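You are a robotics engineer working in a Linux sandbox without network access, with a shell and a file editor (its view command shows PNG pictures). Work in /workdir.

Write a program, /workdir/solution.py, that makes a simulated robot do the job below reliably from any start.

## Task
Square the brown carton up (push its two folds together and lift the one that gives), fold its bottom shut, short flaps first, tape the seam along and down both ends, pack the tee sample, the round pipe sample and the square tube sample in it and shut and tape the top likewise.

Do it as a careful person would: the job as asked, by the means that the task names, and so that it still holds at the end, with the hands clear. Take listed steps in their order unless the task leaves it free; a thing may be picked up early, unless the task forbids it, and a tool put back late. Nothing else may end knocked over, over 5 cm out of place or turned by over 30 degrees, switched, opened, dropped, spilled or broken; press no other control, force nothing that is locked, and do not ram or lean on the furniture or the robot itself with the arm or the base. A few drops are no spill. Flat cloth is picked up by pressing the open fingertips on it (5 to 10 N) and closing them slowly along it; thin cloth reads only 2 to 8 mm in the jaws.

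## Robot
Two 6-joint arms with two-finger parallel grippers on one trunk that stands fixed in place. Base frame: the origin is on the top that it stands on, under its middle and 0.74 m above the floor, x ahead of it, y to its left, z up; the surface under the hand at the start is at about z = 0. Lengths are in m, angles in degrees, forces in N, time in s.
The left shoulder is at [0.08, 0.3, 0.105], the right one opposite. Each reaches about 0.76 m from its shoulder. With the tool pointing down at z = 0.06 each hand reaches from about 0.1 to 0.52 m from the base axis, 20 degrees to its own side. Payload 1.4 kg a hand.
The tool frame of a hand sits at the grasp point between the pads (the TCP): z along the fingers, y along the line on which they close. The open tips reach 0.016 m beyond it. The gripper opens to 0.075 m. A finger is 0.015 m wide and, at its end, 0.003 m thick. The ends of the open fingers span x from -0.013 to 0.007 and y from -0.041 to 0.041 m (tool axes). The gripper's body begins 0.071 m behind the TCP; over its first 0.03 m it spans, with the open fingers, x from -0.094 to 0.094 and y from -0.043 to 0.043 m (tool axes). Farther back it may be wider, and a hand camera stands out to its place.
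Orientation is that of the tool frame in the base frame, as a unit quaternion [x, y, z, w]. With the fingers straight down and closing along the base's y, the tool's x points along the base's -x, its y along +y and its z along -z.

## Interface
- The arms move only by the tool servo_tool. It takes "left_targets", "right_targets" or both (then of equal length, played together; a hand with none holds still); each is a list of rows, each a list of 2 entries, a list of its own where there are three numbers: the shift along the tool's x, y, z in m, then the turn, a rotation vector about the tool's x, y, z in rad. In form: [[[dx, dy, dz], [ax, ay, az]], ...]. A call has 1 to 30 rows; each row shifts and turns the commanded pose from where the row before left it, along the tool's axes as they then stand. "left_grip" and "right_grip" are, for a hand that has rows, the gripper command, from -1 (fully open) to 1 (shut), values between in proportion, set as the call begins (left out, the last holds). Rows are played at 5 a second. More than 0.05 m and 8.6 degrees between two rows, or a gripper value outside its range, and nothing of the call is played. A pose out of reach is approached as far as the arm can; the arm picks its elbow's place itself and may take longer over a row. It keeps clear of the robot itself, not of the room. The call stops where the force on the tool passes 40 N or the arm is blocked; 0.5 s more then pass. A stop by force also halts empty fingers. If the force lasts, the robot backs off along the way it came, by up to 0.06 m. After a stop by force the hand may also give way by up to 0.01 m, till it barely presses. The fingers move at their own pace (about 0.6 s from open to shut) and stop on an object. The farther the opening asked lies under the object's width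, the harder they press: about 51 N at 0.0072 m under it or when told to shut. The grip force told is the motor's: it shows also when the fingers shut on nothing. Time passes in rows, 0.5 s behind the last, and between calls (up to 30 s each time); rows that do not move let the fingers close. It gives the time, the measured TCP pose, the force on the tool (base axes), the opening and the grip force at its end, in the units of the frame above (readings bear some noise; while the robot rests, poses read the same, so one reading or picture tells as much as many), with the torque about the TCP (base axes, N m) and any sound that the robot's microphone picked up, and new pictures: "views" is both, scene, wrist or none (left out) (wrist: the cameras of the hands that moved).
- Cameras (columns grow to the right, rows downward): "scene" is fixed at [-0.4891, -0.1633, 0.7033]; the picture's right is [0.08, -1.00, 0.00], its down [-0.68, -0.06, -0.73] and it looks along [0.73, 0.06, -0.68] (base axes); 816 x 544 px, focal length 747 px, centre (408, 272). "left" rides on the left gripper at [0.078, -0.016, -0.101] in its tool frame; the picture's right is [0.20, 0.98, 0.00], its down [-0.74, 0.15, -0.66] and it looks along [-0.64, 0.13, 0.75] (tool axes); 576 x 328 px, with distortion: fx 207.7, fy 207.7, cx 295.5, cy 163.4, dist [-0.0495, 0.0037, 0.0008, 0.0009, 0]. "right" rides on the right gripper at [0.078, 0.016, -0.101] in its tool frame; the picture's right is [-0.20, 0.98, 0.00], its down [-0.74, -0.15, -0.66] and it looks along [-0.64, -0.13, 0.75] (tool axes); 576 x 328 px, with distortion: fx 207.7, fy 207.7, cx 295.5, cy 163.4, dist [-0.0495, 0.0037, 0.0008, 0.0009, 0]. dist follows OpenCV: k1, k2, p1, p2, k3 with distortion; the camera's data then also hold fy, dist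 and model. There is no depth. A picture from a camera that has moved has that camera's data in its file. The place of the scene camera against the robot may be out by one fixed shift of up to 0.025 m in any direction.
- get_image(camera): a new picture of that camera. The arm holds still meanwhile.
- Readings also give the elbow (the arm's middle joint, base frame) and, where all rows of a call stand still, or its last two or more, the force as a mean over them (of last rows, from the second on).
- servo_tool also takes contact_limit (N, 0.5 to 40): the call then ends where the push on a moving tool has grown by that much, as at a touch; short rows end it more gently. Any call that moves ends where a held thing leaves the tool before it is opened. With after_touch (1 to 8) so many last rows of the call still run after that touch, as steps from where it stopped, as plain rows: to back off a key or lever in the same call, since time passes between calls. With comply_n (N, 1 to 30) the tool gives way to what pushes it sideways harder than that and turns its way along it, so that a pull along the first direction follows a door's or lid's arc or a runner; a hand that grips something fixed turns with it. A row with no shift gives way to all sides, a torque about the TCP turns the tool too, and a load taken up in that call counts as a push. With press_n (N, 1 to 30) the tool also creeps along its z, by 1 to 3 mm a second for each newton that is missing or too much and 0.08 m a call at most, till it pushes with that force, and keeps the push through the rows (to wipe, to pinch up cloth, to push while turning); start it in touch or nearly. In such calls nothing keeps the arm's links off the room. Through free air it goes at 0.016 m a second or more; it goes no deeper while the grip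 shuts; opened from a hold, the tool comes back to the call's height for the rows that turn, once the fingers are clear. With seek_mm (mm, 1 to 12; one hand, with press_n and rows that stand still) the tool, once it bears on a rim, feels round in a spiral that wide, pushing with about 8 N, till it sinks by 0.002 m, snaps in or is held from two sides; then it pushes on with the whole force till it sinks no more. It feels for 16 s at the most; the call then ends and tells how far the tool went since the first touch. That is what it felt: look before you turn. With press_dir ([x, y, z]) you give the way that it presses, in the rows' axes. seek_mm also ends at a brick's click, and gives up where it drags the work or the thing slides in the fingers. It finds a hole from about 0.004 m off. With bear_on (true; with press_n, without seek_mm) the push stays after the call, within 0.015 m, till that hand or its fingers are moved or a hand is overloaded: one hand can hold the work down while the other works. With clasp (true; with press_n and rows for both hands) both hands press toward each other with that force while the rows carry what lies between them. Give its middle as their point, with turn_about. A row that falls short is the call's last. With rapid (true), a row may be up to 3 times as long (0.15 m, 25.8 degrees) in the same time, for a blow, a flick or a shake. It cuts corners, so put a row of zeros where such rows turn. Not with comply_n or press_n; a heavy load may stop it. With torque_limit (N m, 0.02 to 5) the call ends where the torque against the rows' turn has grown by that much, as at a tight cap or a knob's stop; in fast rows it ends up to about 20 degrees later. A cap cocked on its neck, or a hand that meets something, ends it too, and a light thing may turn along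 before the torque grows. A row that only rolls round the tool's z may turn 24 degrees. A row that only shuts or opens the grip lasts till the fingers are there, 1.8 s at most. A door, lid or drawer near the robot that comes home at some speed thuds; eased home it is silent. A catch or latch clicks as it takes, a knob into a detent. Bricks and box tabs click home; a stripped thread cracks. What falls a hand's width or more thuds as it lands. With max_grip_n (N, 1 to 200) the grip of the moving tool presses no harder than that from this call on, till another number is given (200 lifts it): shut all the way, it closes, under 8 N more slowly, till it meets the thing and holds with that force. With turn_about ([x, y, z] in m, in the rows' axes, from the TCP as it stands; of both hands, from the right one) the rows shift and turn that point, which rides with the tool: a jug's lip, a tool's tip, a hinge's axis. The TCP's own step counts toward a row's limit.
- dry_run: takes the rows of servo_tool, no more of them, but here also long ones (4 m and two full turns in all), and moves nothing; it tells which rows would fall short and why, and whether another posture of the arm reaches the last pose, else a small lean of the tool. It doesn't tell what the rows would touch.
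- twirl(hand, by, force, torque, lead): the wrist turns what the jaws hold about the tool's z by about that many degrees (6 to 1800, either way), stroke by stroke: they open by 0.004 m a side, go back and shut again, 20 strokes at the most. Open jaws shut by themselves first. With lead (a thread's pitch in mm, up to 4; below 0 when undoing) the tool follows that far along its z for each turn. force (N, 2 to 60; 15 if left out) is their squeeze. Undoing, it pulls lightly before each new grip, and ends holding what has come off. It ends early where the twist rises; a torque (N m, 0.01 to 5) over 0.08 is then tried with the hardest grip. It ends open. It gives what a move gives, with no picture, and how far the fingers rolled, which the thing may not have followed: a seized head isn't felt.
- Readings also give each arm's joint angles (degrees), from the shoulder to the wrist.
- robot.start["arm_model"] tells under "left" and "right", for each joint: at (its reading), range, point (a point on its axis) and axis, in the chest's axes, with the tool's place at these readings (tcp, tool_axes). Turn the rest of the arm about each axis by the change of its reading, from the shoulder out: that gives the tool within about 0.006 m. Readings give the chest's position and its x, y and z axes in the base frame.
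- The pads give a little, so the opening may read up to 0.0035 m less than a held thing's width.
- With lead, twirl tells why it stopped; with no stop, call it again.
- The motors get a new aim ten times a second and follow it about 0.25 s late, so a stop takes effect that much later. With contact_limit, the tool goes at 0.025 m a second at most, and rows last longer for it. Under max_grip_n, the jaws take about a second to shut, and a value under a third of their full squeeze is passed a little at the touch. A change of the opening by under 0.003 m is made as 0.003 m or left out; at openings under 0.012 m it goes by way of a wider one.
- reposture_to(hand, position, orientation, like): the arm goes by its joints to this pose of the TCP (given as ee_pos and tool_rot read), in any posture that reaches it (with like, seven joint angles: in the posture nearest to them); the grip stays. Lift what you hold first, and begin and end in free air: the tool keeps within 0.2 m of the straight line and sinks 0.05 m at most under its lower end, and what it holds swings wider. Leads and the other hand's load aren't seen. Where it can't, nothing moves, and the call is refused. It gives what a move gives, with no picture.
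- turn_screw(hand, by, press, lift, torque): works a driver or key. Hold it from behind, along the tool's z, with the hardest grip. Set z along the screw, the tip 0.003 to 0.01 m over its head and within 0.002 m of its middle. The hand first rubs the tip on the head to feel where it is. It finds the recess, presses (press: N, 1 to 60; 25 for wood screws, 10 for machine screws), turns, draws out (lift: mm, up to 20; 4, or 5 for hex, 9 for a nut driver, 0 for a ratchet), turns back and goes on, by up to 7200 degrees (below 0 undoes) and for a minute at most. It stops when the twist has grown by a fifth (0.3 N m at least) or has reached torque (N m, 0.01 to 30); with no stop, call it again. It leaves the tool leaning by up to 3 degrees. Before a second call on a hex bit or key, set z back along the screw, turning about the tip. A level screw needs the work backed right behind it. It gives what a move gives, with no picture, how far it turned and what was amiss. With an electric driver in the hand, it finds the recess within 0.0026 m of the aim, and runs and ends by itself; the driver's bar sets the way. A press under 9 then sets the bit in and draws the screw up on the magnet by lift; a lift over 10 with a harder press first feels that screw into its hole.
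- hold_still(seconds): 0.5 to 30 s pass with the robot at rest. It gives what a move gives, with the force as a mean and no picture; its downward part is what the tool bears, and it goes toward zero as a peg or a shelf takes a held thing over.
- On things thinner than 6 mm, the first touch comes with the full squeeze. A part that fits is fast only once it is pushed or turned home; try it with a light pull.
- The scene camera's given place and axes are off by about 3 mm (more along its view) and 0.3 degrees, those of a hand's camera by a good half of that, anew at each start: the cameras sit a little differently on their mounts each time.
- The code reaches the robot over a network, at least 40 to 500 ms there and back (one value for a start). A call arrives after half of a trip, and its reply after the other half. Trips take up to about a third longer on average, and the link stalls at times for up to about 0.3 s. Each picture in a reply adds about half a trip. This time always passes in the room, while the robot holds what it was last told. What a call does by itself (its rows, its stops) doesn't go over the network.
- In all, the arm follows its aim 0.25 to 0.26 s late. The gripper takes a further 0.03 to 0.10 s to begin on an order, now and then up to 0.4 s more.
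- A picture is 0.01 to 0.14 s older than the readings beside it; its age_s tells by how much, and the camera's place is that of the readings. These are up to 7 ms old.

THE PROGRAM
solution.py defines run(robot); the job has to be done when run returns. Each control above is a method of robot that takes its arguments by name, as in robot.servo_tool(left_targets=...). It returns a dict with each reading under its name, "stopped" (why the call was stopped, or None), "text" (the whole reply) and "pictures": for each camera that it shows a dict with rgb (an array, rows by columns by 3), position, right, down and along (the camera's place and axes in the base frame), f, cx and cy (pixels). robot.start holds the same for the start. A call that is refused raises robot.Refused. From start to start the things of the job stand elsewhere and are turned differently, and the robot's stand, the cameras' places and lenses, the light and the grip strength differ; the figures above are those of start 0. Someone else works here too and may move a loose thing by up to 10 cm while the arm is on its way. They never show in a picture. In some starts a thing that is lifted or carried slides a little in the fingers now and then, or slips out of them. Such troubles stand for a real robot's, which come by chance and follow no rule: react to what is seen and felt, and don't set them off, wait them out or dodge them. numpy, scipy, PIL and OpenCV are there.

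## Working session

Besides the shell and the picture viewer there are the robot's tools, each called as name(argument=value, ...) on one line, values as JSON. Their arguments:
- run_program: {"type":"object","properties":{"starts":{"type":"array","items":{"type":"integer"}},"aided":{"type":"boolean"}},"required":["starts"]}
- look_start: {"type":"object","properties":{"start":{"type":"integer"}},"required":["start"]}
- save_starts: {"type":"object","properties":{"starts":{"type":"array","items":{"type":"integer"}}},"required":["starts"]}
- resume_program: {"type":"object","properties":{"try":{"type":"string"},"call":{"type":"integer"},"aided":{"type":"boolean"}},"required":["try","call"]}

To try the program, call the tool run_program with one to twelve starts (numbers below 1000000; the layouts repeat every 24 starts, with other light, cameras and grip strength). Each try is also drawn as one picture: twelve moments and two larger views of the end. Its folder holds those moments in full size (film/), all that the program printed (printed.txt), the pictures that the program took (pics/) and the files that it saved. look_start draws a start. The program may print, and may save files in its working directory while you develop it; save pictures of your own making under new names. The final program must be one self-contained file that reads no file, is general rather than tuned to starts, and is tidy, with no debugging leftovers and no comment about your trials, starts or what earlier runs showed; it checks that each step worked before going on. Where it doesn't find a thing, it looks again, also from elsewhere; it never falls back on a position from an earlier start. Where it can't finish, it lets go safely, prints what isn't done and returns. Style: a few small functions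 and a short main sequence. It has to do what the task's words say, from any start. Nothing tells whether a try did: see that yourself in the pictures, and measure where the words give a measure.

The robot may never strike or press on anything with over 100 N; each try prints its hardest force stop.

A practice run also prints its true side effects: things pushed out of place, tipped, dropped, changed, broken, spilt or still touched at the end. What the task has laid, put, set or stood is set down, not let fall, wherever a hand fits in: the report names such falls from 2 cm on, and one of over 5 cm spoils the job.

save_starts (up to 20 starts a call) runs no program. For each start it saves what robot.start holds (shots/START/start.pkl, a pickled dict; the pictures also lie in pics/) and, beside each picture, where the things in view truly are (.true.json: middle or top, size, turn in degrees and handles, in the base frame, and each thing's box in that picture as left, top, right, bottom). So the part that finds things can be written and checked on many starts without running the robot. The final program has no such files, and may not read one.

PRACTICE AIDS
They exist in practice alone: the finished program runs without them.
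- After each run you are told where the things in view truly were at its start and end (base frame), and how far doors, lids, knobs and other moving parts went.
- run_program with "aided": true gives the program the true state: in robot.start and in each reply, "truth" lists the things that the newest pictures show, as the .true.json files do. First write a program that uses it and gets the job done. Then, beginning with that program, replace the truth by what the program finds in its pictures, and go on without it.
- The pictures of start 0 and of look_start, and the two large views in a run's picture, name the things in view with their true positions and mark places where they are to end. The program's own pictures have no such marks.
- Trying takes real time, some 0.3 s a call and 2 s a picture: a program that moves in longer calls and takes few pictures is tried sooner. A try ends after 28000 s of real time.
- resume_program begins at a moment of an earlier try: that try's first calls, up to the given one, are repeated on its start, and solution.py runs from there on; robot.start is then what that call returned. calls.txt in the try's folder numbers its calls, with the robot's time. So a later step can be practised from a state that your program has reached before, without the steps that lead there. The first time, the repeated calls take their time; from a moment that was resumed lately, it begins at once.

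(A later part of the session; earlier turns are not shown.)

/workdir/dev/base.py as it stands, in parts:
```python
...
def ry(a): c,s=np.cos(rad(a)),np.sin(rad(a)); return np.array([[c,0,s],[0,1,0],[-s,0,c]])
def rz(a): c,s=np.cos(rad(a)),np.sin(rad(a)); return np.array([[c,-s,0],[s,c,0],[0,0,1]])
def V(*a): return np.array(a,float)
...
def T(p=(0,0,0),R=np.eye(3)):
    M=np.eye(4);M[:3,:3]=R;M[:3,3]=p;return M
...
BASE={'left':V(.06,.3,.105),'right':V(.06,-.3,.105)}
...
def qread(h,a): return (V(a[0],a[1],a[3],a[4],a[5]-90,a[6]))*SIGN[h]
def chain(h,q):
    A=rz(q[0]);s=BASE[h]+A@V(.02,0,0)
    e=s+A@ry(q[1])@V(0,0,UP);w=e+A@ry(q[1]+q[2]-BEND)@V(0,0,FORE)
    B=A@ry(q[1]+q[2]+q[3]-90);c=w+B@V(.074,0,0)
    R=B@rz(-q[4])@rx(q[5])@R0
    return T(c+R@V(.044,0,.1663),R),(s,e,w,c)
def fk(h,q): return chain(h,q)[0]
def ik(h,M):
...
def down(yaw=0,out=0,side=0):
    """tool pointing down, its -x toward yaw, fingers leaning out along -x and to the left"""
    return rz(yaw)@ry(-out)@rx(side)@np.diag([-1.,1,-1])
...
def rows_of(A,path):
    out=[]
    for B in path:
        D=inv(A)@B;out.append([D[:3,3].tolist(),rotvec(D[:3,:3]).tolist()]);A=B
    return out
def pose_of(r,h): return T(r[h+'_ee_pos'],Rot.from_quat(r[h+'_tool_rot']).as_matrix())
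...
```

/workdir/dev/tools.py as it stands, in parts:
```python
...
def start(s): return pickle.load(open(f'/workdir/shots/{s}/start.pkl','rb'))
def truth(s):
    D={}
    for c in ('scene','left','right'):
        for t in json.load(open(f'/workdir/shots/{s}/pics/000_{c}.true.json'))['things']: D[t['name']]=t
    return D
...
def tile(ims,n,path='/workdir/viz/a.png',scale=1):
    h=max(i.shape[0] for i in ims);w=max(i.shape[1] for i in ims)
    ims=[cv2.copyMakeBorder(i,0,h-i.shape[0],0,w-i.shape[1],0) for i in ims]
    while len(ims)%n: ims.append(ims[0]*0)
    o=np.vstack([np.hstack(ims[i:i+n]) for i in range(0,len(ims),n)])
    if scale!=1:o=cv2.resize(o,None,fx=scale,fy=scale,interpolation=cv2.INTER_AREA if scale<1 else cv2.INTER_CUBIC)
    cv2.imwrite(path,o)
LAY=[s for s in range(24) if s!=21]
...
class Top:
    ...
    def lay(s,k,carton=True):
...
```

View /workdir/start0/pics/000_scene.png

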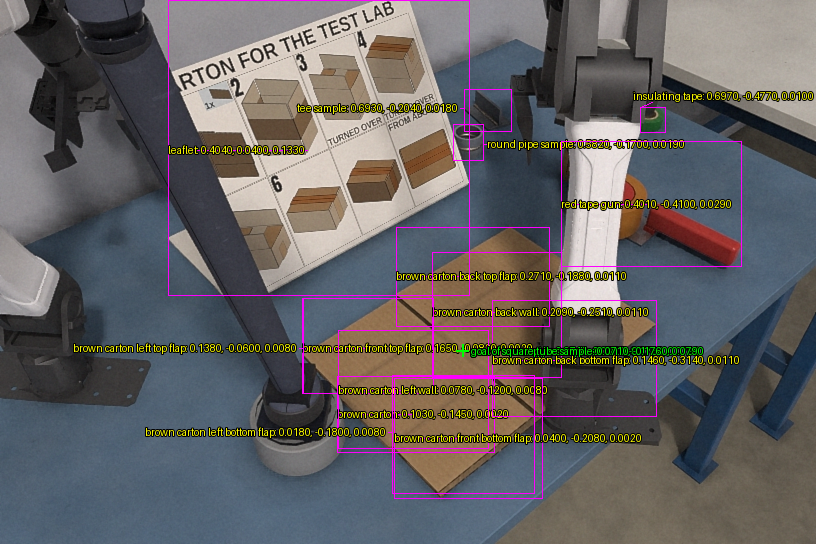

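```bash
cd /workdir; python3 -c "
import sys;sys.path.insert(0,'dev')
from tools import *
for n,t in truth(22).items(): print({k:v for k,v in t.items() if k!='box'})
"; cat dev/p4.py; ls runs; cat runs/011*/printed.txt | grep -v '^ *$' | cut -c1-250
```

```text
{'name': 'brown carton', 'centre': [0.169, -0.023, 0.002], 'size': [0.22, 0.101, 0.004], 'yaw': -86.0, 'tilt': 0, 'foot_top_z': [0.0, 0.004]}
{'name': 'tee sample', 'centre': [0.478, -0.554, 0.018], 'size': [0.08, 0.048, 0.036], 'yaw': 84.0, 'tilt': 0, 'foot_top_z': [0.0, 0.036]}
{'name': 'brown carton inside', 'top': [0.125, -0.026, 0.079], 'size': [0.208, 0.138], 'yaw': -86.0}
{'name': 'round pipe sample', 'centre': [0.296, -0.379, 0.019], 'size': [0.048, 0.048, 0.038], 'yaw': -35.0, 'tilt': 0, 'foot_top_z': [0.0, 0.038]}
{'name': 'square tube sample', 'centre': [0.408, -0.726, 0.015], 'size': [0.09, 0.03, 0.03], 'yaw': 46.0, 'tilt': 0, 'foot_top_z': [0.0, 0.03]}
{'name': 'brown carton back top flap', 'centre': [0.268, -0.166, 0.011], 'handles': [[0.298, -0.164, 0.011]], 'moves': 'turns', 'axis': [-0.07, 1.0, 0.0], 'pivot': [0.23, -0.169, 0.011], 'now': 0.0, 'shut_open': [90.0, 0.0]}
{'name': 'brown carton back wall', 'centre': [0.179, -0.172, 0.011], 'moves': 'turns', 'axis': [-1.0, -0.07, 0.0], 'pivot': [0.187, -0.282, 0.009], 'now': 178.0, 'shut_open': [90.0, 0.0]}
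{'name': 'leaflet', 'centre': [0.48, -0.094, 0.133], 'size': [0.42, 0.193, 0.265], 'yaw': -106.0, 'tilt': 0, 'foot_top_z': [0.0, 0.265]}
{'name': 'brown carton back bottom flap', 'centre': [0.091, -0.178, 0.011], 'handles': [[0.063, -0.216, 0.011]], 'moves': 'turns', 'axis': [0.07, -1.0, 0.0], 'pivot': [0.129, -0.176, 0.011], 'now': 0.0, 'shut_open': [90.0, 0.0]}
{'name': 'red tape gun', 'centre': [0.144, -0.523, 0.029], 'size': [0.307, 0.125, 0.058], 'yaw': 5.0, 'tilt': 0, 'foot_top_z': [0.0, 0.058], 'handles': [[0.052, -0.548, 0.029]]}
{'name': 'brown carton front top flap', 'centre': [0.258, -0.017, 0.002], 'handles': [[0.287, -0.015, 0.002]], 'moves': 'turns', 'axis': [0.07, -1.0, 0.0], 'pivot': [0.22, -0.019, 0.002], 'now': 0.0, 'shut_open': [90.0, 0.0]}
{'name': 'brown carton left top flap', 'centre': [0.251, 0.018, 0.008], 'handles': [[0.281, 0.02, 0.008]], 'moves': 'turns', 'axis': [-0.07, 1.0, -0.03], 'pivot': [0.213, 0.016, 0.008], 'now': 0.0, 'shut_open': [90.0, 0.0]}
{'name': 'brown carton left wall', 'centre': [0.167, 0.012, 0.008], 'moves': 'turns', 'axis': [-1.0, -0.07, 0.0], 'pivot': [0.172, -0.062, 0.009], 'now': 2.0, 'shut_open': [90.0, 0.0]}
{'name': 'brown carton front bottom flap', 'centre': [0.08, -0.029, 0.002], 'handles': [[0.048, 0.005, 0.002]], 'moves': 'turns', 'axis': [-0.07, 1.0, 0.0], 'pivot': [0.119, -0.026, 0.002], 'now': 0.0, 'shut_open': [90.0, 0.0]}
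{'name': 'brown carton left bottom flap', 'centre': [0.082, 0.007, 0.008], 'handles': [[0.054, -0.019, 0.009]], 'moves': 'turns', 'axis': [0.07, -1.0, 0.03], 'pivot': [0.12, 0.009, 0.008], 'now': 0.0, 'shut_open': [90.0, 0.0]}
def run(robot):
    b=Bot(robot);L,R='left','right'
    def cframe():
        t=b.truth['brown carton left wall'];a=b.truth['brown carton back wall'];u=V(*a['centre'])-t['centre'];u[2]=0;u=unit(u)
        return T(V(*t['centre'][:2],0)+u*.035,frame((0,0,1),u))
    C=cframe()
    def tip(p,Rm): return C@T(p,Rm)@T((-.002,0,-.016))
    def camat(h,p,Rm): return C@T(p,Rm)@T((-.078,.016 if h==L else -.016,.101))
    b.swing(L,tip((-.15,0,.1),down(90,10)),grip=1)
    for p,Rm in (((-.16,-.03,.03),down(30,50)),((-.14,.12,.03),down(-60,50))):
        g=camat(L,p,Rm);print(ik(L,g))
        if ik(L,g)[1]<0: continue
        b.swing(L,shift(g,0,0,.06));b.move(L,g,'view',ds=.01,views='wrist');b.move(L,shift(g,0,0,.08))
    gl=lambda x,z,t=50:tip((x,0,z),ry(-t)@down(90)); gr=lambda x,z,t=50:tip((x,0,z),ry(t)@down(90))
    b.swing(L,gl(-.19,.08),grip=1);b.move(L,gl(-.19,.025));zl=b.touch(L,(0,0,-.05))[2,3]-gl(0,0)[2,3]
    b.move(L,gl(-.19,zl-.012),'L')
    g0=lambda x,z:tip((x,0,z),down(20))
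    b.swing(R,g0(.29,.08),grip=1);b.move(R,g0(.29,.025));z0=b.touch(R,(0,0,-.05))[2,3]-g0(0,0)[2,3]
    b.move(R,g0(.17,z0-.001),'in',ds=.005,contact_limit=8,views='both')
    x0=xf(inv(C),xf(b.pose(R),(.002,0,.016)))[0];print('x0',x0)
    b.move(R,g0(x0+.02,.06));b.swing(R,gr(x0+.02,.06));b.move(R,gr(x0+.02,.025));zr=b.touch(R,(0,0,-.05))[2,3]-gr(0,0)[2,3]
    for hz in (.008,.004):
        b.move(R,gr(x0+.02,zr+.02));b.move(R,gr(x0+.02,zr+hz),ds=.005);b.settle(R,gr(x0+.02,zr+hz),tag='h')
        c0=b.cmd[R];u=C[:3,0]
        b.move(R,shift(c0,*(-u*.04)),'sq',ds=.005,wait=1,views='wrist')
        for i in range(5):
            b.move(R,shift(c0,*(-u*(.045+.012*i)+V(0,0,.022+.004*i))),f'sq{i}',ds=.005,wait=2,views='wrist' if i==4 else 'none')
            if b.truth['brown carton back wall']['now']<172: break
        if b.truth['brown carton back wall']['now']<172: break
        b.move(R,gr(x0+.03,zr+.03),'off',ds=.008)
    b.look();b.save()
003_start1
004_start0
005_start0
006_start0
007_start22
008_start22
009_start22
010_start22
011_start22
(array([-61.4264, -17.3909, 155.9142,  -8.4087,  -3.9489,  -3.3206]), np.float64(19.08583645027761))
view t7.6 |l p(220,30,42) e(7,-7,17) a(-3,-1,1) F(0,0,6) g0 W2/?/178 B0/?/0/0 T0/?/0/0 C(172,-29,2)y-87t0
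(array([-44.9032,  14.568 , 118.3884,  60.2601,  48.679 , 107.365 ]), np.float64(10.634993361712901))
view t14.8 |l p(182,41,31) e(0,0,6) a(1,-1,0) F(0,-2,4) g0 W2/?/178 B0/?/0/0 T0/?/0/0 C(172,-29,2)y-87t0
   >> ["left hand out of reach, approached as fa..arm can: row 14 (row 14: the arm would meet the robot's body; short by 0.005 m and 7.0 degrees)"]
   >> ["left hand out of reach, approached as fa..e arm can: row 1 (row 1: the arm would meet the robot's body; short by 0.009 m and 6.0 degrees)"]
   >> ["left hand out of reach, approached as fa..e arm can: row 1 (row 1: the arm would meet the robot's body; short by 0.004 m and 0.0 degrees)"]
touch t21.0 |l p(175,162,100) e(1,2,0) a(1,0,0) F(6,0,2) g0 W2/?/178 B0/?/0/0 T0/?/0/0 C(172,-29,2)y-87t0
   >> ["left hand out of reach, approached as fa..e arm can: row 1 (row 1: the arm would meet the robot's body; short by 0.004 m and 6.0 degrees)"]
L t21.8 |l p(175,162,100) e(1,2,0) a(1,0,0) F(4,-1,2) g0 W2/?/178 B0/?/0/0 T0/?/0/0 C(172,-29,2)y-87t0
   >> touch
touch t27.6 |r p(189,-313,17) e(0,1,0) a(0,0,1) F(0,0,2) g0 W2/?/178 B0/?/0/0 T0/?/0/0 C(172,-29,2)y-87t0
   >> touch
in t33.4 |r p(178,-207,16) e(-4,0,1) a(-2,1,0) F(0,3,2) g0 W2/?/178 B0/?/0/0 T0/?/0/0 C(161,63,2)y-88t0
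x0 0.18329548596477518
   >> ["right hand out of reach, approached as f..arm can: row 12 (row 12: the arm would meet the robot's body; short by 0.004 m and 7.0 degrees)"]
   >> ["right hand out of reach, approached as f..e arm can: row 1 (row 1: the arm would meet the robot's body; short by 0.011 m and 6.0 degrees)"]
   >> ["right hand out of reach, approached as f..e arm can: row 2 (row 2: the arm would meet the robot's body; short by 0.005 m and 0.0 degrees)"]
touch t39.6 |r p(166,-232,76) e(-3,-1,0) a(-1,0,2) F(0,1,4) g0 W2/?/178 B0/?/0/0 T0/?/0/0 C(161,63,2)y-88t0
   >> ["right hand out of reach, approached as f..e arm can: row 1 (row 1: the arm would meet the robot's body; short by 0.007 m and 6.0 degrees)"]
   >> ["right hand out of reach, approached as f..e arm can: row 1 (row 1: the arm would meet the robot's body; short by 0.005 m and 6.0 degrees)"]
   >> ["right hand out of reach, approached as f..e arm can: row 1 (row 1: the arm would meet the robot's body; short by 0.005 m and 6.0 degrees)"]
h t41.9 |r p(166,-232,75) e(-3,-1,0) a(-1,0,2) F(0,1,4) g0 W2/?/178 B0/?/0/0 T0/?/0/0 C(161,63,2)y-88t0
   >> ["right hand out of reach, approached as f..e arm can: row 1 (row 1: the arm would meet the robot's body; short by 0.006 m and 6.0 degrees)"]
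h t42.7 |r p(166,-232,75) e(-3,-1,0) a(-1,0,2) F(0,1,3) g0 W2/?/178 B0/?/0/0 T0/?/0/0 C(161,63,2)y-88t0
sq t45.1 |r p(163,-193,73) e(-3,-2,-3) a(-1,0,2) F(5,-4,2) g0 W2/2/178 B0/-0/0/0 T0/?/0/0 C(161,63,2)y-88t0
sq0 t47.1 |r p(159,-188,89) e(-7,-2,-9) a(-1,0,2) F(0,-3,-4) g0 W2/2/178 B0/-0/0/0 T0/?/0/0 C(161,63,2)y-88t0
sq1 t48.7 |r p(154,-178,93) e(-11,-3,-8) a(-1,1,2) F(0,-3,-4) g0 W2/2/178 B0/-0/0/0 T0/?/0/0 C(161,63,2)y-88t0
sq2 t50.3 |r p(154,-166,97) e(-10,-4,-8) a(-1,1,2) F(0,-3,-4) g0 W2/2/178 B0/-0/0/0 T0/?/0/0 C(161,63,2)y-88t0
sq3 t51.8 |r p(153,-154,101) e(-10,-4,-8) a(-1,1,2) F(0,-2,-4) g0 W2/2/178 B0/-0/0/0 T0/?/0/0 C(161,63,2)y-88t0
sq4 t53.4 |r p(152,-143,104) e(-11,-5,-9) a(-1,1,2) F(1,-3,-3) g0 W2/?/178 B0/?/0/0 T0/?/0/0 C(161,63,2)y-88t0
   >> ["right hand out of reach, approached as f..arm can: row 10 (row 10: the arm would meet the robot's body; short by 0.005 m and 1.0 degrees)"]
off t56.0 |r p(170,-206,102) e(-7,-1,-6) a(-1,0,1) F(-4,3,-2) g0 W2/?/178 B0/?/0/0 T0/?/0/0 C(161,63,2)y-88t0
   >> ["right hand out of reach, approached as f..e arm can: row 1 (row 1: the arm would meet the robot's body; short by 0.018 m and 5.0 degrees)"]
   >> ["right hand out of reach, approached as f..e arm can: row 1 (row 1: the arm would meet the robot's body; short by 0.004 m and 1.0 degrees)"]
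   >> ["right hand out of reach, approached as f..e arm can: row 1 (row 1: the arm would meet the robot's body; short by 0.021 m and 4.0 degrees)"]
h t58.4 |r p(170,-207,102) e(-8,1,-5) a(-1,1,2) F(-4,4,-2) g0 W2/?/178 B0/?/0/0 T0/?/0/0 C(161,63,2)y-88t0
   >> ["right hand out of reach, approached as f..e arm can: row 1 (row 1: the arm would meet the robot's body; short by 0.021 m and 4.0 degrees)"]
h t59.2 |r p(170,-207,102) e(-8,1,-5) a(-1,1,2) F(-3,5,-3) g0 W2/?/178 B0/?/0/0 T0/?/0/0 C(161,63,2)y-88t0
sq t61.6 |r p(172,-171,106) e(-3,-2,-1) a(-1,0,2) F(5,-4,1) g0 W2/2/178 B0/-0/0/0 T0/?/0/0 C(161,63,2)y-88t0
sq0 t63.6 |r p(168,-166,121) e(-7,-3,-8) a(-1,0,2) F(0,-2,-4) g0 W2/2/178 B0/-0/0/0 T0/?/0/0 C(161,63,2)y-88t0
sq1 t65.2 |r p(163,-155,125) e(-11,-4,-8) a(-1,2,1) F(0,-3,-4) g0 W2/2/178 B0/-0/0/0 T0/?/0/0 C(161,63,2)y-88t0
sq2 t66.7 |r p(162,-143,130) e(-11,-3,-7) a(-1,2,1) F(0,-3,-4) g0 W2/2/178 B0/-0/0/0 T0/?/0/0 C(161,63,2)y-88t0
sq3 t68.3 |r p(161,-129,136) e(-11,-2,-5) a(0,2,1) F(0,-2,-4) g0 W2/2/178 B0/-0/0/0 T0/?/0/0 C(161,63,2)y-88t0
sq4 t69.9 |r p(158,-117,140) e(-13,-1,-5) a(0,2,2) F(1,-3,-4) g0 W2/?/178 B0/?/0/0 T0/?/0/0 C(161,63,2)y-88t0
   >> ["right hand out of reach, approached as f..arm can: row 12 (row 12: the arm would meet the robot's body; short by 0.004 m and 0.0 degrees)"]
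off t72.9 |r p(176,-200,117) e(-5,0,-3) a(-1,0,1) F(-2,3,-1) g0 W2/?/178 B0/?/0/0 T0/?/0/0 C(161,63,2)y-88t0
```

```bash
cd /workdir; python3 -c "
import sys;sys.path.insert(0,'dev')
from tools import *
ims=[]
for k in LAY:
    t=Top(res=.004).lay(k);cv2.putText(t.im,str(k),(5,20),0,.7,(0,0,0),2);ims.append(t.im)
tile(ims,5,scale=.9)
"
```

```text
(no output)
```

View /workdir/viz/a.png

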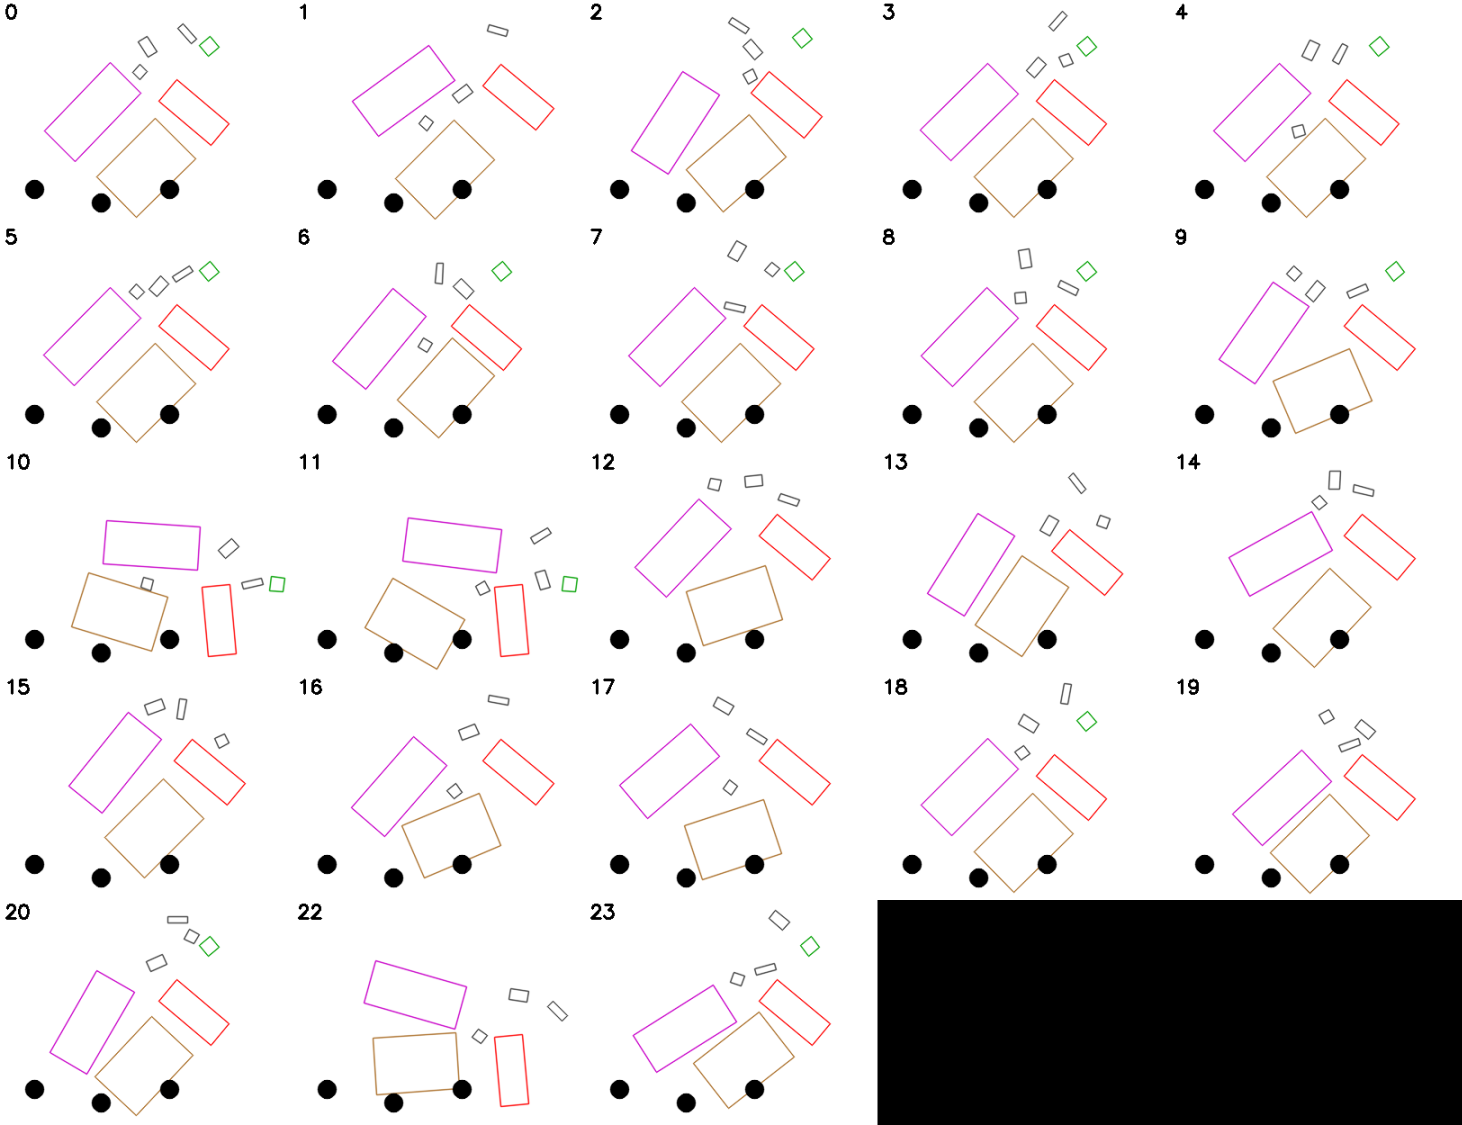

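```bash
cd /workdir; ls runs/003*/pics runs/004*/pics runs/005*/pics runs/006*/pics | grep -v json | tr '\n' ' '; ls viz; ls dev
```

```text
runs/003_start1/pics: 000_left.png 000_right.png 000_scene.png  runs/004_start0/pics: 000_left.png 000_right.png 000_scene.png 004_right.png 007_right.png 009_right.png 012_right.png 015_right.png 018_right.png 020_right.png 023_right.png 026_right.png 028_scene.png  runs/005_start0/pics: 000_left.png 000_right.png 000_scene.png 024_scene.png 025_scene.png 026_scene.png 027_scene.png  runs/006_start0/pics: 000_left.png 000_right.png 000_scene.png 002_scene.png 003_scene.png 004_scene.png 005_scene.png 006_right.png 006_scene.png 008_right.png 016_right.png 016_scene.png 017_right.png 017_scene.png 018_right.png 018_scene.png 019_right.png 019_scene.png 020_right.png 020_scene.png 021_right.png 021_scene.png a.png
b.png
m0.png
m1.png
m2.png
m3.png
base.py
kin.py
last.py
mont.py
motion.py
p1.py
p2.py
p3.py
p4.py
tools.py
```

```bash
cd /workdir; python3 -c "
import sys;sys.path.insert(0,'dev')
from tools import *
ims=[]
for f in sorted(glob.glob('runs/004*/pics/*right.png'))[1:]:
    im=cv2.imread(f);im=(255*(im/255.)**.75).astype(np.uint8);cv2.putText(im,os.path.basename(f),(5,20),0,.6,(0,255,255),2);ims.append(im)
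tile(ims,3,scale=1)
"
```

```text
(no output)
```

View /workdir/viz/a.png

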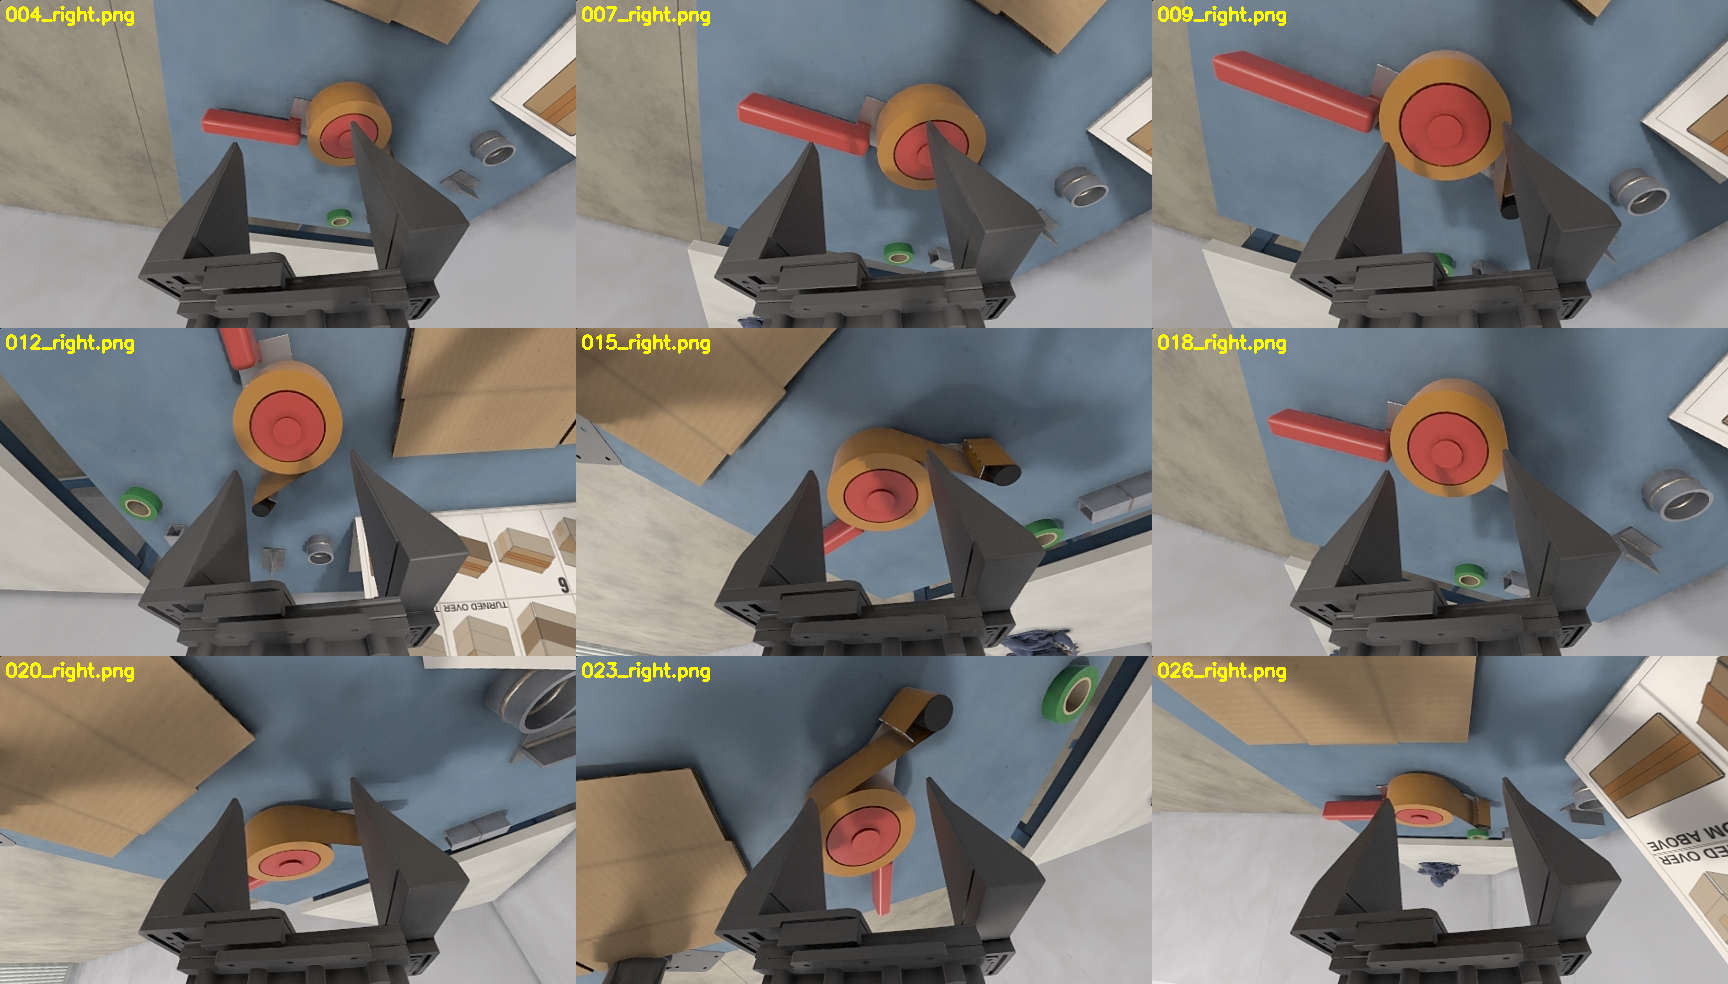

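```bash
cd /workdir; python3 -c "
import sys;sys.path.insert(0,'dev')
from tools import *
ims=[]
for f,(x,y) in (('023',(210,10)),('015',(310,70)),('009',(250,90)),('012',(180,90))):
    im=cv2.imread(f'runs/004_start0/pics/{f}_right.png')[y:y+150,x:x+190];im=(255*(im/255.)**.6).astype(np.uint8);ims.append(cv2.resize(im,None,fx=4,fy=4,interpolation=cv2.INTER_CUBIC))
tile(ims,2,scale=1)
"
```

```text
(no output)
```

View /workdir/viz/a.png

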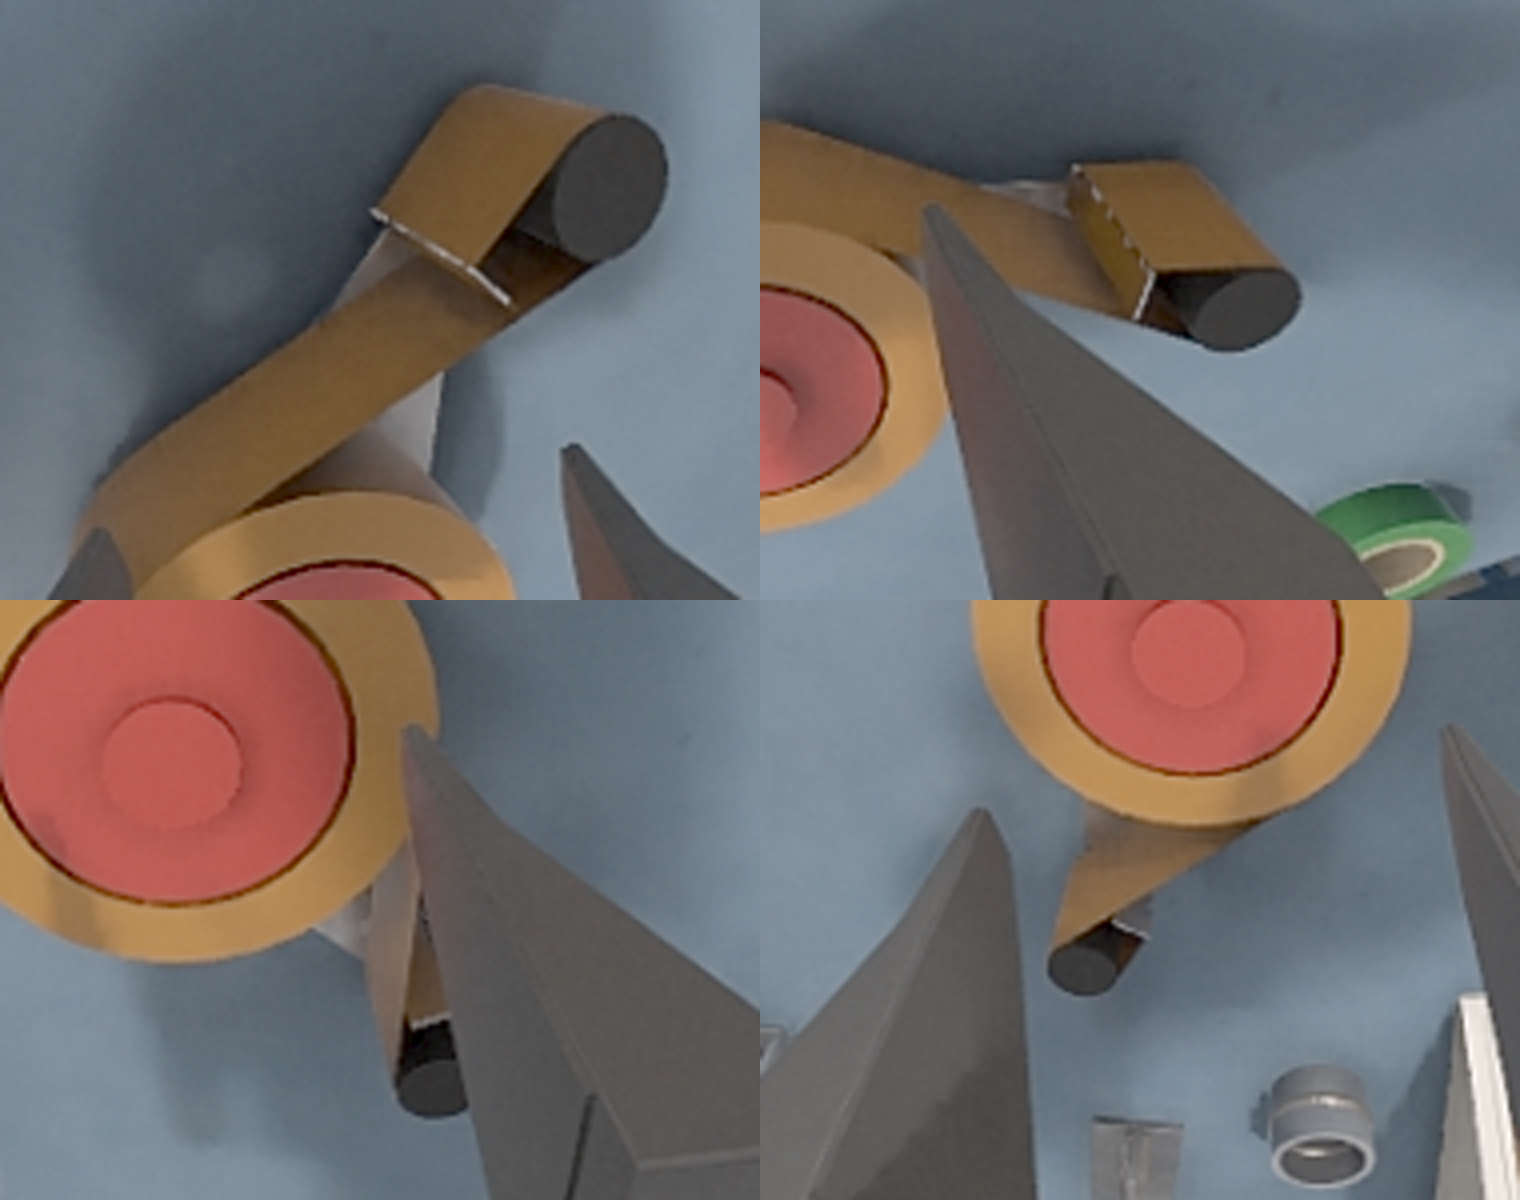

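```bash
cd /workdir
cat > dev/p5.py <<'E'
def run(robot):
    rng=np.random.default_rng(1);out=[];t0=time.time()
    cur={h:pose_of(robot.start,h) for h in BASE}
    for i in range(900):
        h='right' if i%3 else 'left'
        while True:
            p=V(rng.uniform(-.05,.35),rng.uniform(-.45,.2) if h=='right' else rng.uniform(-.15,.35),rng.uniform(.01,.3))
            M=T(p,rz(rng.uniform(-180,180))@ry(rng.uniform(0,80))@down(rng.uniform(-180,180)))
            q,m=ik(h,M)
            if m<4: continue
            q0=ik(h,cur[h])[0];P=[fk(h,q0+(q-q0)*t) for t in np.linspace(0,1,13)[1:]]
            if all(abs(ik(h,N)[0]-(q0+(q-q0)*t)).max()<.5 for N,t in zip(P,np.linspace(0,1,13)[1:])): break
        try: r=robot.dry_run(**{h+'_targets':rows_of(cur[h],P)})
        except robot.Refused as e: print('ref',e);continue
        out.append((h,q0,q,r['text']))
        if i<6: print(h,q.round(),r['text'][:700],list(r.keys()))
    pickle.dump((robot.start['left_joint angles'],robot.start['right_joint angles'],out),open('dry.pkl','wb'));print(' '*2500)
E
cat dev/base.py dev/motion.py dev/p5.py > solution.py
```

```text
(no output)
```

run_program(starts=[22])

```text
start 22: the program ran to its end; ended at 60 s after 900 calls; force stops 0; side effects: none; picture: runs/012_start22/film.png
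truly, at the start (base frame, m): brown carton middle [0.169, -0.023, 0.002], turned -86.0 degrees; tee sample middle [0.478, -0.554, 0.018], turned 84.0 degrees; brown carton inside top [0.125, -0.026, 0.079], turned -86.0 degrees; round pipe sample middle [0.296, -0.379, 0.019], turned -35.0 degrees; square tube sample middle [0.408, -0.726, 0.015], turned 46.0 degrees; brown carton back top flap middle [0.268, -0.166, 0.011], turned to 0.0 degrees (shut 90.0, open 0.0); brown carton back wall middle [0.179, -0.172, 0.011], turned to 178.0 degrees (shut 90.0, open 0.0); leaflet middle [0.48, -0.094, 0.133], turned -106.0 degrees; brown carton back bottom flap middle [0.091, -0.178, 0.011], turned to 0.0 degrees (shut 90.0, open 0.0); red tape gun middle [0.144, -0.523, 0.029], turned 5.0 degrees; brown carton front top flap middle [0.258, -0.017, 0.002], turned to 0.0 degrees (shut 90.0, open 0.0); brown carton left top flap middle [0.251, 0.018, 0.008], turned to 0.0 degrees (shut 90.0, open 0.0); brown carton left wall middle [0.167, 0.012, 0.008], turned to 2.0 degrees (shut 90.0, open 0.0); brown carton front bottom flap middle [0.08, -0.029, 0.002], turned to 0.0 degrees (shut 90.0, open 0.0); brown carton left bottom flap middle [0.082, 0.007, 0.008], turned to 0.0 degrees (shut 90.0, open 0.0)
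truly, at the end (base frame, m): brown carton middle [0.169, -0.023, 0.002], turned -86.0 degrees; tee sample middle [0.478, -0.554, 0.018], turned 84.0 degrees; brown carton inside top [0.125, -0.026, 0.079], turned -86.0 degrees; round pipe sample middle [0.296, -0.379, 0.019], turned -35.0 degrees; square tube sample middle [0.408, -0.726, 0.015], turned 46.0 degrees; brown carton back top flap middle [0.268, -0.166, 0.011], turned to 0.0 degrees (shut 90.0, open 0.0); brown carton back wall middle [0.179, -0.172, 0.011], turned to 178.0 degrees (shut 90.0, open 0.0); leaflet middle [0.48, -0.094, 0.133], turned -106.0 degrees; brown carton back bottom flap middle [0.091, -0.178, 0.011], turned to 0.0 degrees (shut 90.0, open 0.0); red tape gun middle [0.144, -0.523, 0.029], turned 5.0 degrees; brown carton front top flap middle [0.258, -0.017, 0.002], turned to 0.0 degrees (shut 90.0, open 0.0); brown carton left top flap middle [0.251, 0.018, 0.008], turned to 0.0 degrees (shut 90.0, open 0.0); brown carton left wall middle [0.167, 0.012, 0.008], turned to 2.0 degrees (shut 90.0, open 0.0); brown carton front bottom flap middle [0.08, -0.029, 0.002], turned to 0.0 degrees (shut 90.0, open 0.0); brown carton left bottom flap middle [0.082, 0.007, 0.008], turned to 0.0 degrees (shut 90.0, open 0.0)
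truly, parts that move: brown carton back top flap turns from 90 (shut) to 0 (open) degrees: 0 at the start, 0 to 0 on the way, 0 at the end; brown carton back wall turns from 90 (shut) to 0 (open) degrees: 178 at the start, 178 to 178 on the way, 178 at the end; brown carton back bottom flap turns from 90 (shut) to 0 (open) degrees: 0 at the start, 0 to 0 on the way, 0 at the end; brown carton front top flap turns from 90 (shut) to 0 (open) degrees: 0 at the start, 0 to 0 on the way, 0 at the end; brown carton left top flap turns from 90 (shut) to 0 (open) degrees: 0 at the start, 0 to 0 on the way, 0 at the end; brown carton left wall turns from 90 (shut) to 0 (open) degrees: 2 at the start, 2 to 2 on the way, 2 at the end; brown carton front bottom flap turns from 90 (shut) to 0 (open) degrees: 0 at the start, 0 to 0 on the way, 0 at the end; brown carton left bottom flap turns from 90 (shut) to 0 (open) degrees: 0 at the start, 0 to 0 on the way, 0 at the end
```

```bash
cd /workdir; grep -v '^ *$' runs/012*/printed.txt | cut -c1-900 | head -30; python3 -c "
import pickle,re,collections
a,b,o=pickle.load(open('runs/012_start22/dry.pkl','rb'))
c=collections.Counter(re.sub(r'[-\d.]+','#',x[3])[:160] for x in o)
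for k,v in c.most_common(14): print(v,repr(k))
"
```

```text
left [ 89. -43. 156.  76.  24. -43.] left hand would fall short: row 10, 11, 12 (row 10: the arm would meet the robot's body; short by 0.018 m and 11.0 degrees; no clear posture reaches the last pose from here) ['stopped', 'text', 'left hand would fall short', 'pictures']
right [ 32. -38. 132.  34.  18.  43.] every row is in reach ['stopped', 'text', 'every row is in reach', 'pictures']
right [ 59.   1. 112.   9. -26. -91.] every row is in reach ['stopped', 'text', 'every row is in reach', 'pictures']
left [-57.  48.  48.  81. -20.   3.] every row is in reach ['stopped', 'text', 'every row is in reach', 'pictures']
right [ 56.   3.  95.  63. -26. -30.] every row is in reach ['stopped', 'text', 'every row is in reach', 'pictures']
right [ 43.   1. 116.  63.   1. -32.] every row is in reach ['stopped', 'text', 'every row is in reach', 'pictures']
664 'every row is in reach'
27 "right hand would fall short: row # (row #: the arm would meet the robot's body; short by # m and # degrees; no clear posture reaches the last pose from here; it"
24 "right hand would fall short: row #, #, # (row #: the arm would meet the robot's body; short by # m and # degrees; no clear posture reaches the last pose from he"
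22 "right hand would fall short: row #, # (row #: the arm would meet the robot's body; short by # m and # degrees; no clear posture reaches the last pose from here;"
21 "left hand would fall short: row # (row #: the arm would meet the robot's body; short by # m and # degrees; no clear posture reaches the last pose from here; it "
20 "right hand would fall short: row #, #, #, # (row #: the arm would meet the robot's body; short by # m and # degrees; no clear posture reaches the last pose from"
19 "right hand would fall short: row #, # (row #: the arm would meet the robot's body; short by # m and # degrees; no clear posture reaches the last pose from here)"
14 "left hand would fall short: row #, # (row #: the arm would meet the robot's body; short by # m and # degrees; no clear posture reaches the last pose from here)"
13 "left hand would fall short: row #, #, # (row #: the arm would meet the robot's body; short by # m and # degrees; no clear posture reaches the last pose from her"
11 "left hand would fall short: row #, #, #, # (row #: the arm would meet the robot's body; short by # m and # degrees; no clear posture reaches the last pose from "
11 "right hand would fall short: row #, #, #, #, # (row #: the arm would meet the robot's body; short by # m and # degrees; no clear posture reaches the last pose f"
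9 "right hand would fall short: row # (row #: the arm would meet the robot's body; short by # m and # degrees; no clear posture reaches the last pose from here)"
9 "left hand would fall short: row #, # (row #: the arm would meet the robot's body; short by # m and # degrees; no clear posture reaches the last pose from here; "
7 "left hand would fall short: row # (row #: the arm would meet the robot's body; short by # m and # degrees; no clear posture reaches the last pose from here)"
```

```bash
cd /workdir; cat > dev/fitcol.py <<'E'
from tools import *
import re
a,b,o=pickle.load(open('/workdir/runs/012_start22/dry.pkl','rb'))
Q0={'left':qread('left',a),'right':qread('right',b)}
S=[]
for h,q0,q,t in o:
    m=re.search(r'row ([\d, ]+) \(row (\d+): (.*?); short by ([\d.]+) m and ([\d.]+) deg',t)
    bad=[int(x) for x in m.group(1).split(',')] if m else []
    if m and 'body' not in m.group(3): continue
    for k in range(4,13):
        if bad and k>bad[0]: break
        S.append((h,q0+(q-q0)*k/12,k in bad))
print(len(S),sum(s[2] for s in S))
def seg(P,A,B):
    d=B-A;t=np.clip(((P-A)*d).sum(-1)/np.maximum((d*d).sum(-1),1e-9),0,1);return np.linalg.norm(P-A-t[...,None]*d,axis=-1)
Ms=[];J=[]
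for h,q,y in S:
    M,j=chain(h,q);j=np.array(j)
    if h=='left':
        F=np.diag([1,-1,1,1.]);M=F@M@F;j=j*V(1,-1,1)
    Ms.append(M);J.append(j)
Ms=np.array(Ms);J=np.array(J);Y=np.array([s[2] for s in S]);H=np.array([s[0]=='left' for s in S])
pickle.dump((Ms,J,Y,H,np.array([s[1] for s in S])),open('/workdir/dev/col.pkl','wb'))
P=lambda *p:Ms[:,:3,:3]@V(*p)+Ms[:,:3,3]
hand={'tip':P(0,0,.01),'cam':P(.085,.016,-.108),'rail':P(-.07,0,-.07),'body':P(-.044,0,-.11),'j6':J[:,3],'j4':J[:,2],'fore':(J[:,1]+J[:,2])/2}
obs={'post':(V(0,0,0),V(0,0,.55)),'base':(V(.06,-.3,0),V(.06,-.3,.105)),'upper':(J[:,0],J[:,1])}
for n,p in hand.items():
    for k,(A,B) in obs.items():
        d=seg(p,A,B);print(n,k,'min ok',np.sort(d[~Y])[:4].round(3),'bad below',(d[Y]<np.sort(d[~Y])[1]).sum())
E
cd dev; python3 fitcol.py
```

```text
7715 235
tip post min ok [0.007 0.02  0.022 0.024] bad below 0
tip base min ok [0.064 0.068 0.07  0.075] bad below 5
tip upper min ok [0.059 0.076 0.08  0.081] bad below 8
cam post min ok [0.005 0.01  0.014 0.015] bad below 1
cam base min ok [0.073 0.076 0.08  0.08 ] bad below 14
cam upper min ok [0.048 0.05  0.05  0.051] bad below 24
rail post min ok [0.02  0.023 0.026 0.029] bad below 5
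rail base min ok [0.107 0.118 0.12  0.122] bad below 4
rail upper min ok [0.099 0.102 0.105 0.11 ] bad below 3
body post min ok [0.029 0.037 0.046 0.052] bad below 9
body base min ok [0.105 0.107 0.118 0.119] bad below 1
body upper min ok [0.089 0.09  0.1   0.102] bad below 0
j6 post min ok [0.007 0.009 0.017 0.022] bad below 2
j6 base min ok [0.098 0.108 0.108 0.118] bad below 0
j6 upper min ok [0.085 0.088 0.098 0.107] bad below 0
j4 post min ok [0.005 0.007 0.009 0.013] bad below 0
j4 base min ok [0.123 0.124 0.126 0.13 ] bad below 0
j4 upper min ok [0.103 0.106 0.114 0.115] bad below 0
fore post min ok [0.015 0.026 0.029 0.032] bad below 2
fore base min ok [0.148 0.15  0.152 0.158] bad below 0
fore upper min ok [0.051 0.053 0.057 0.058] bad below 0
```

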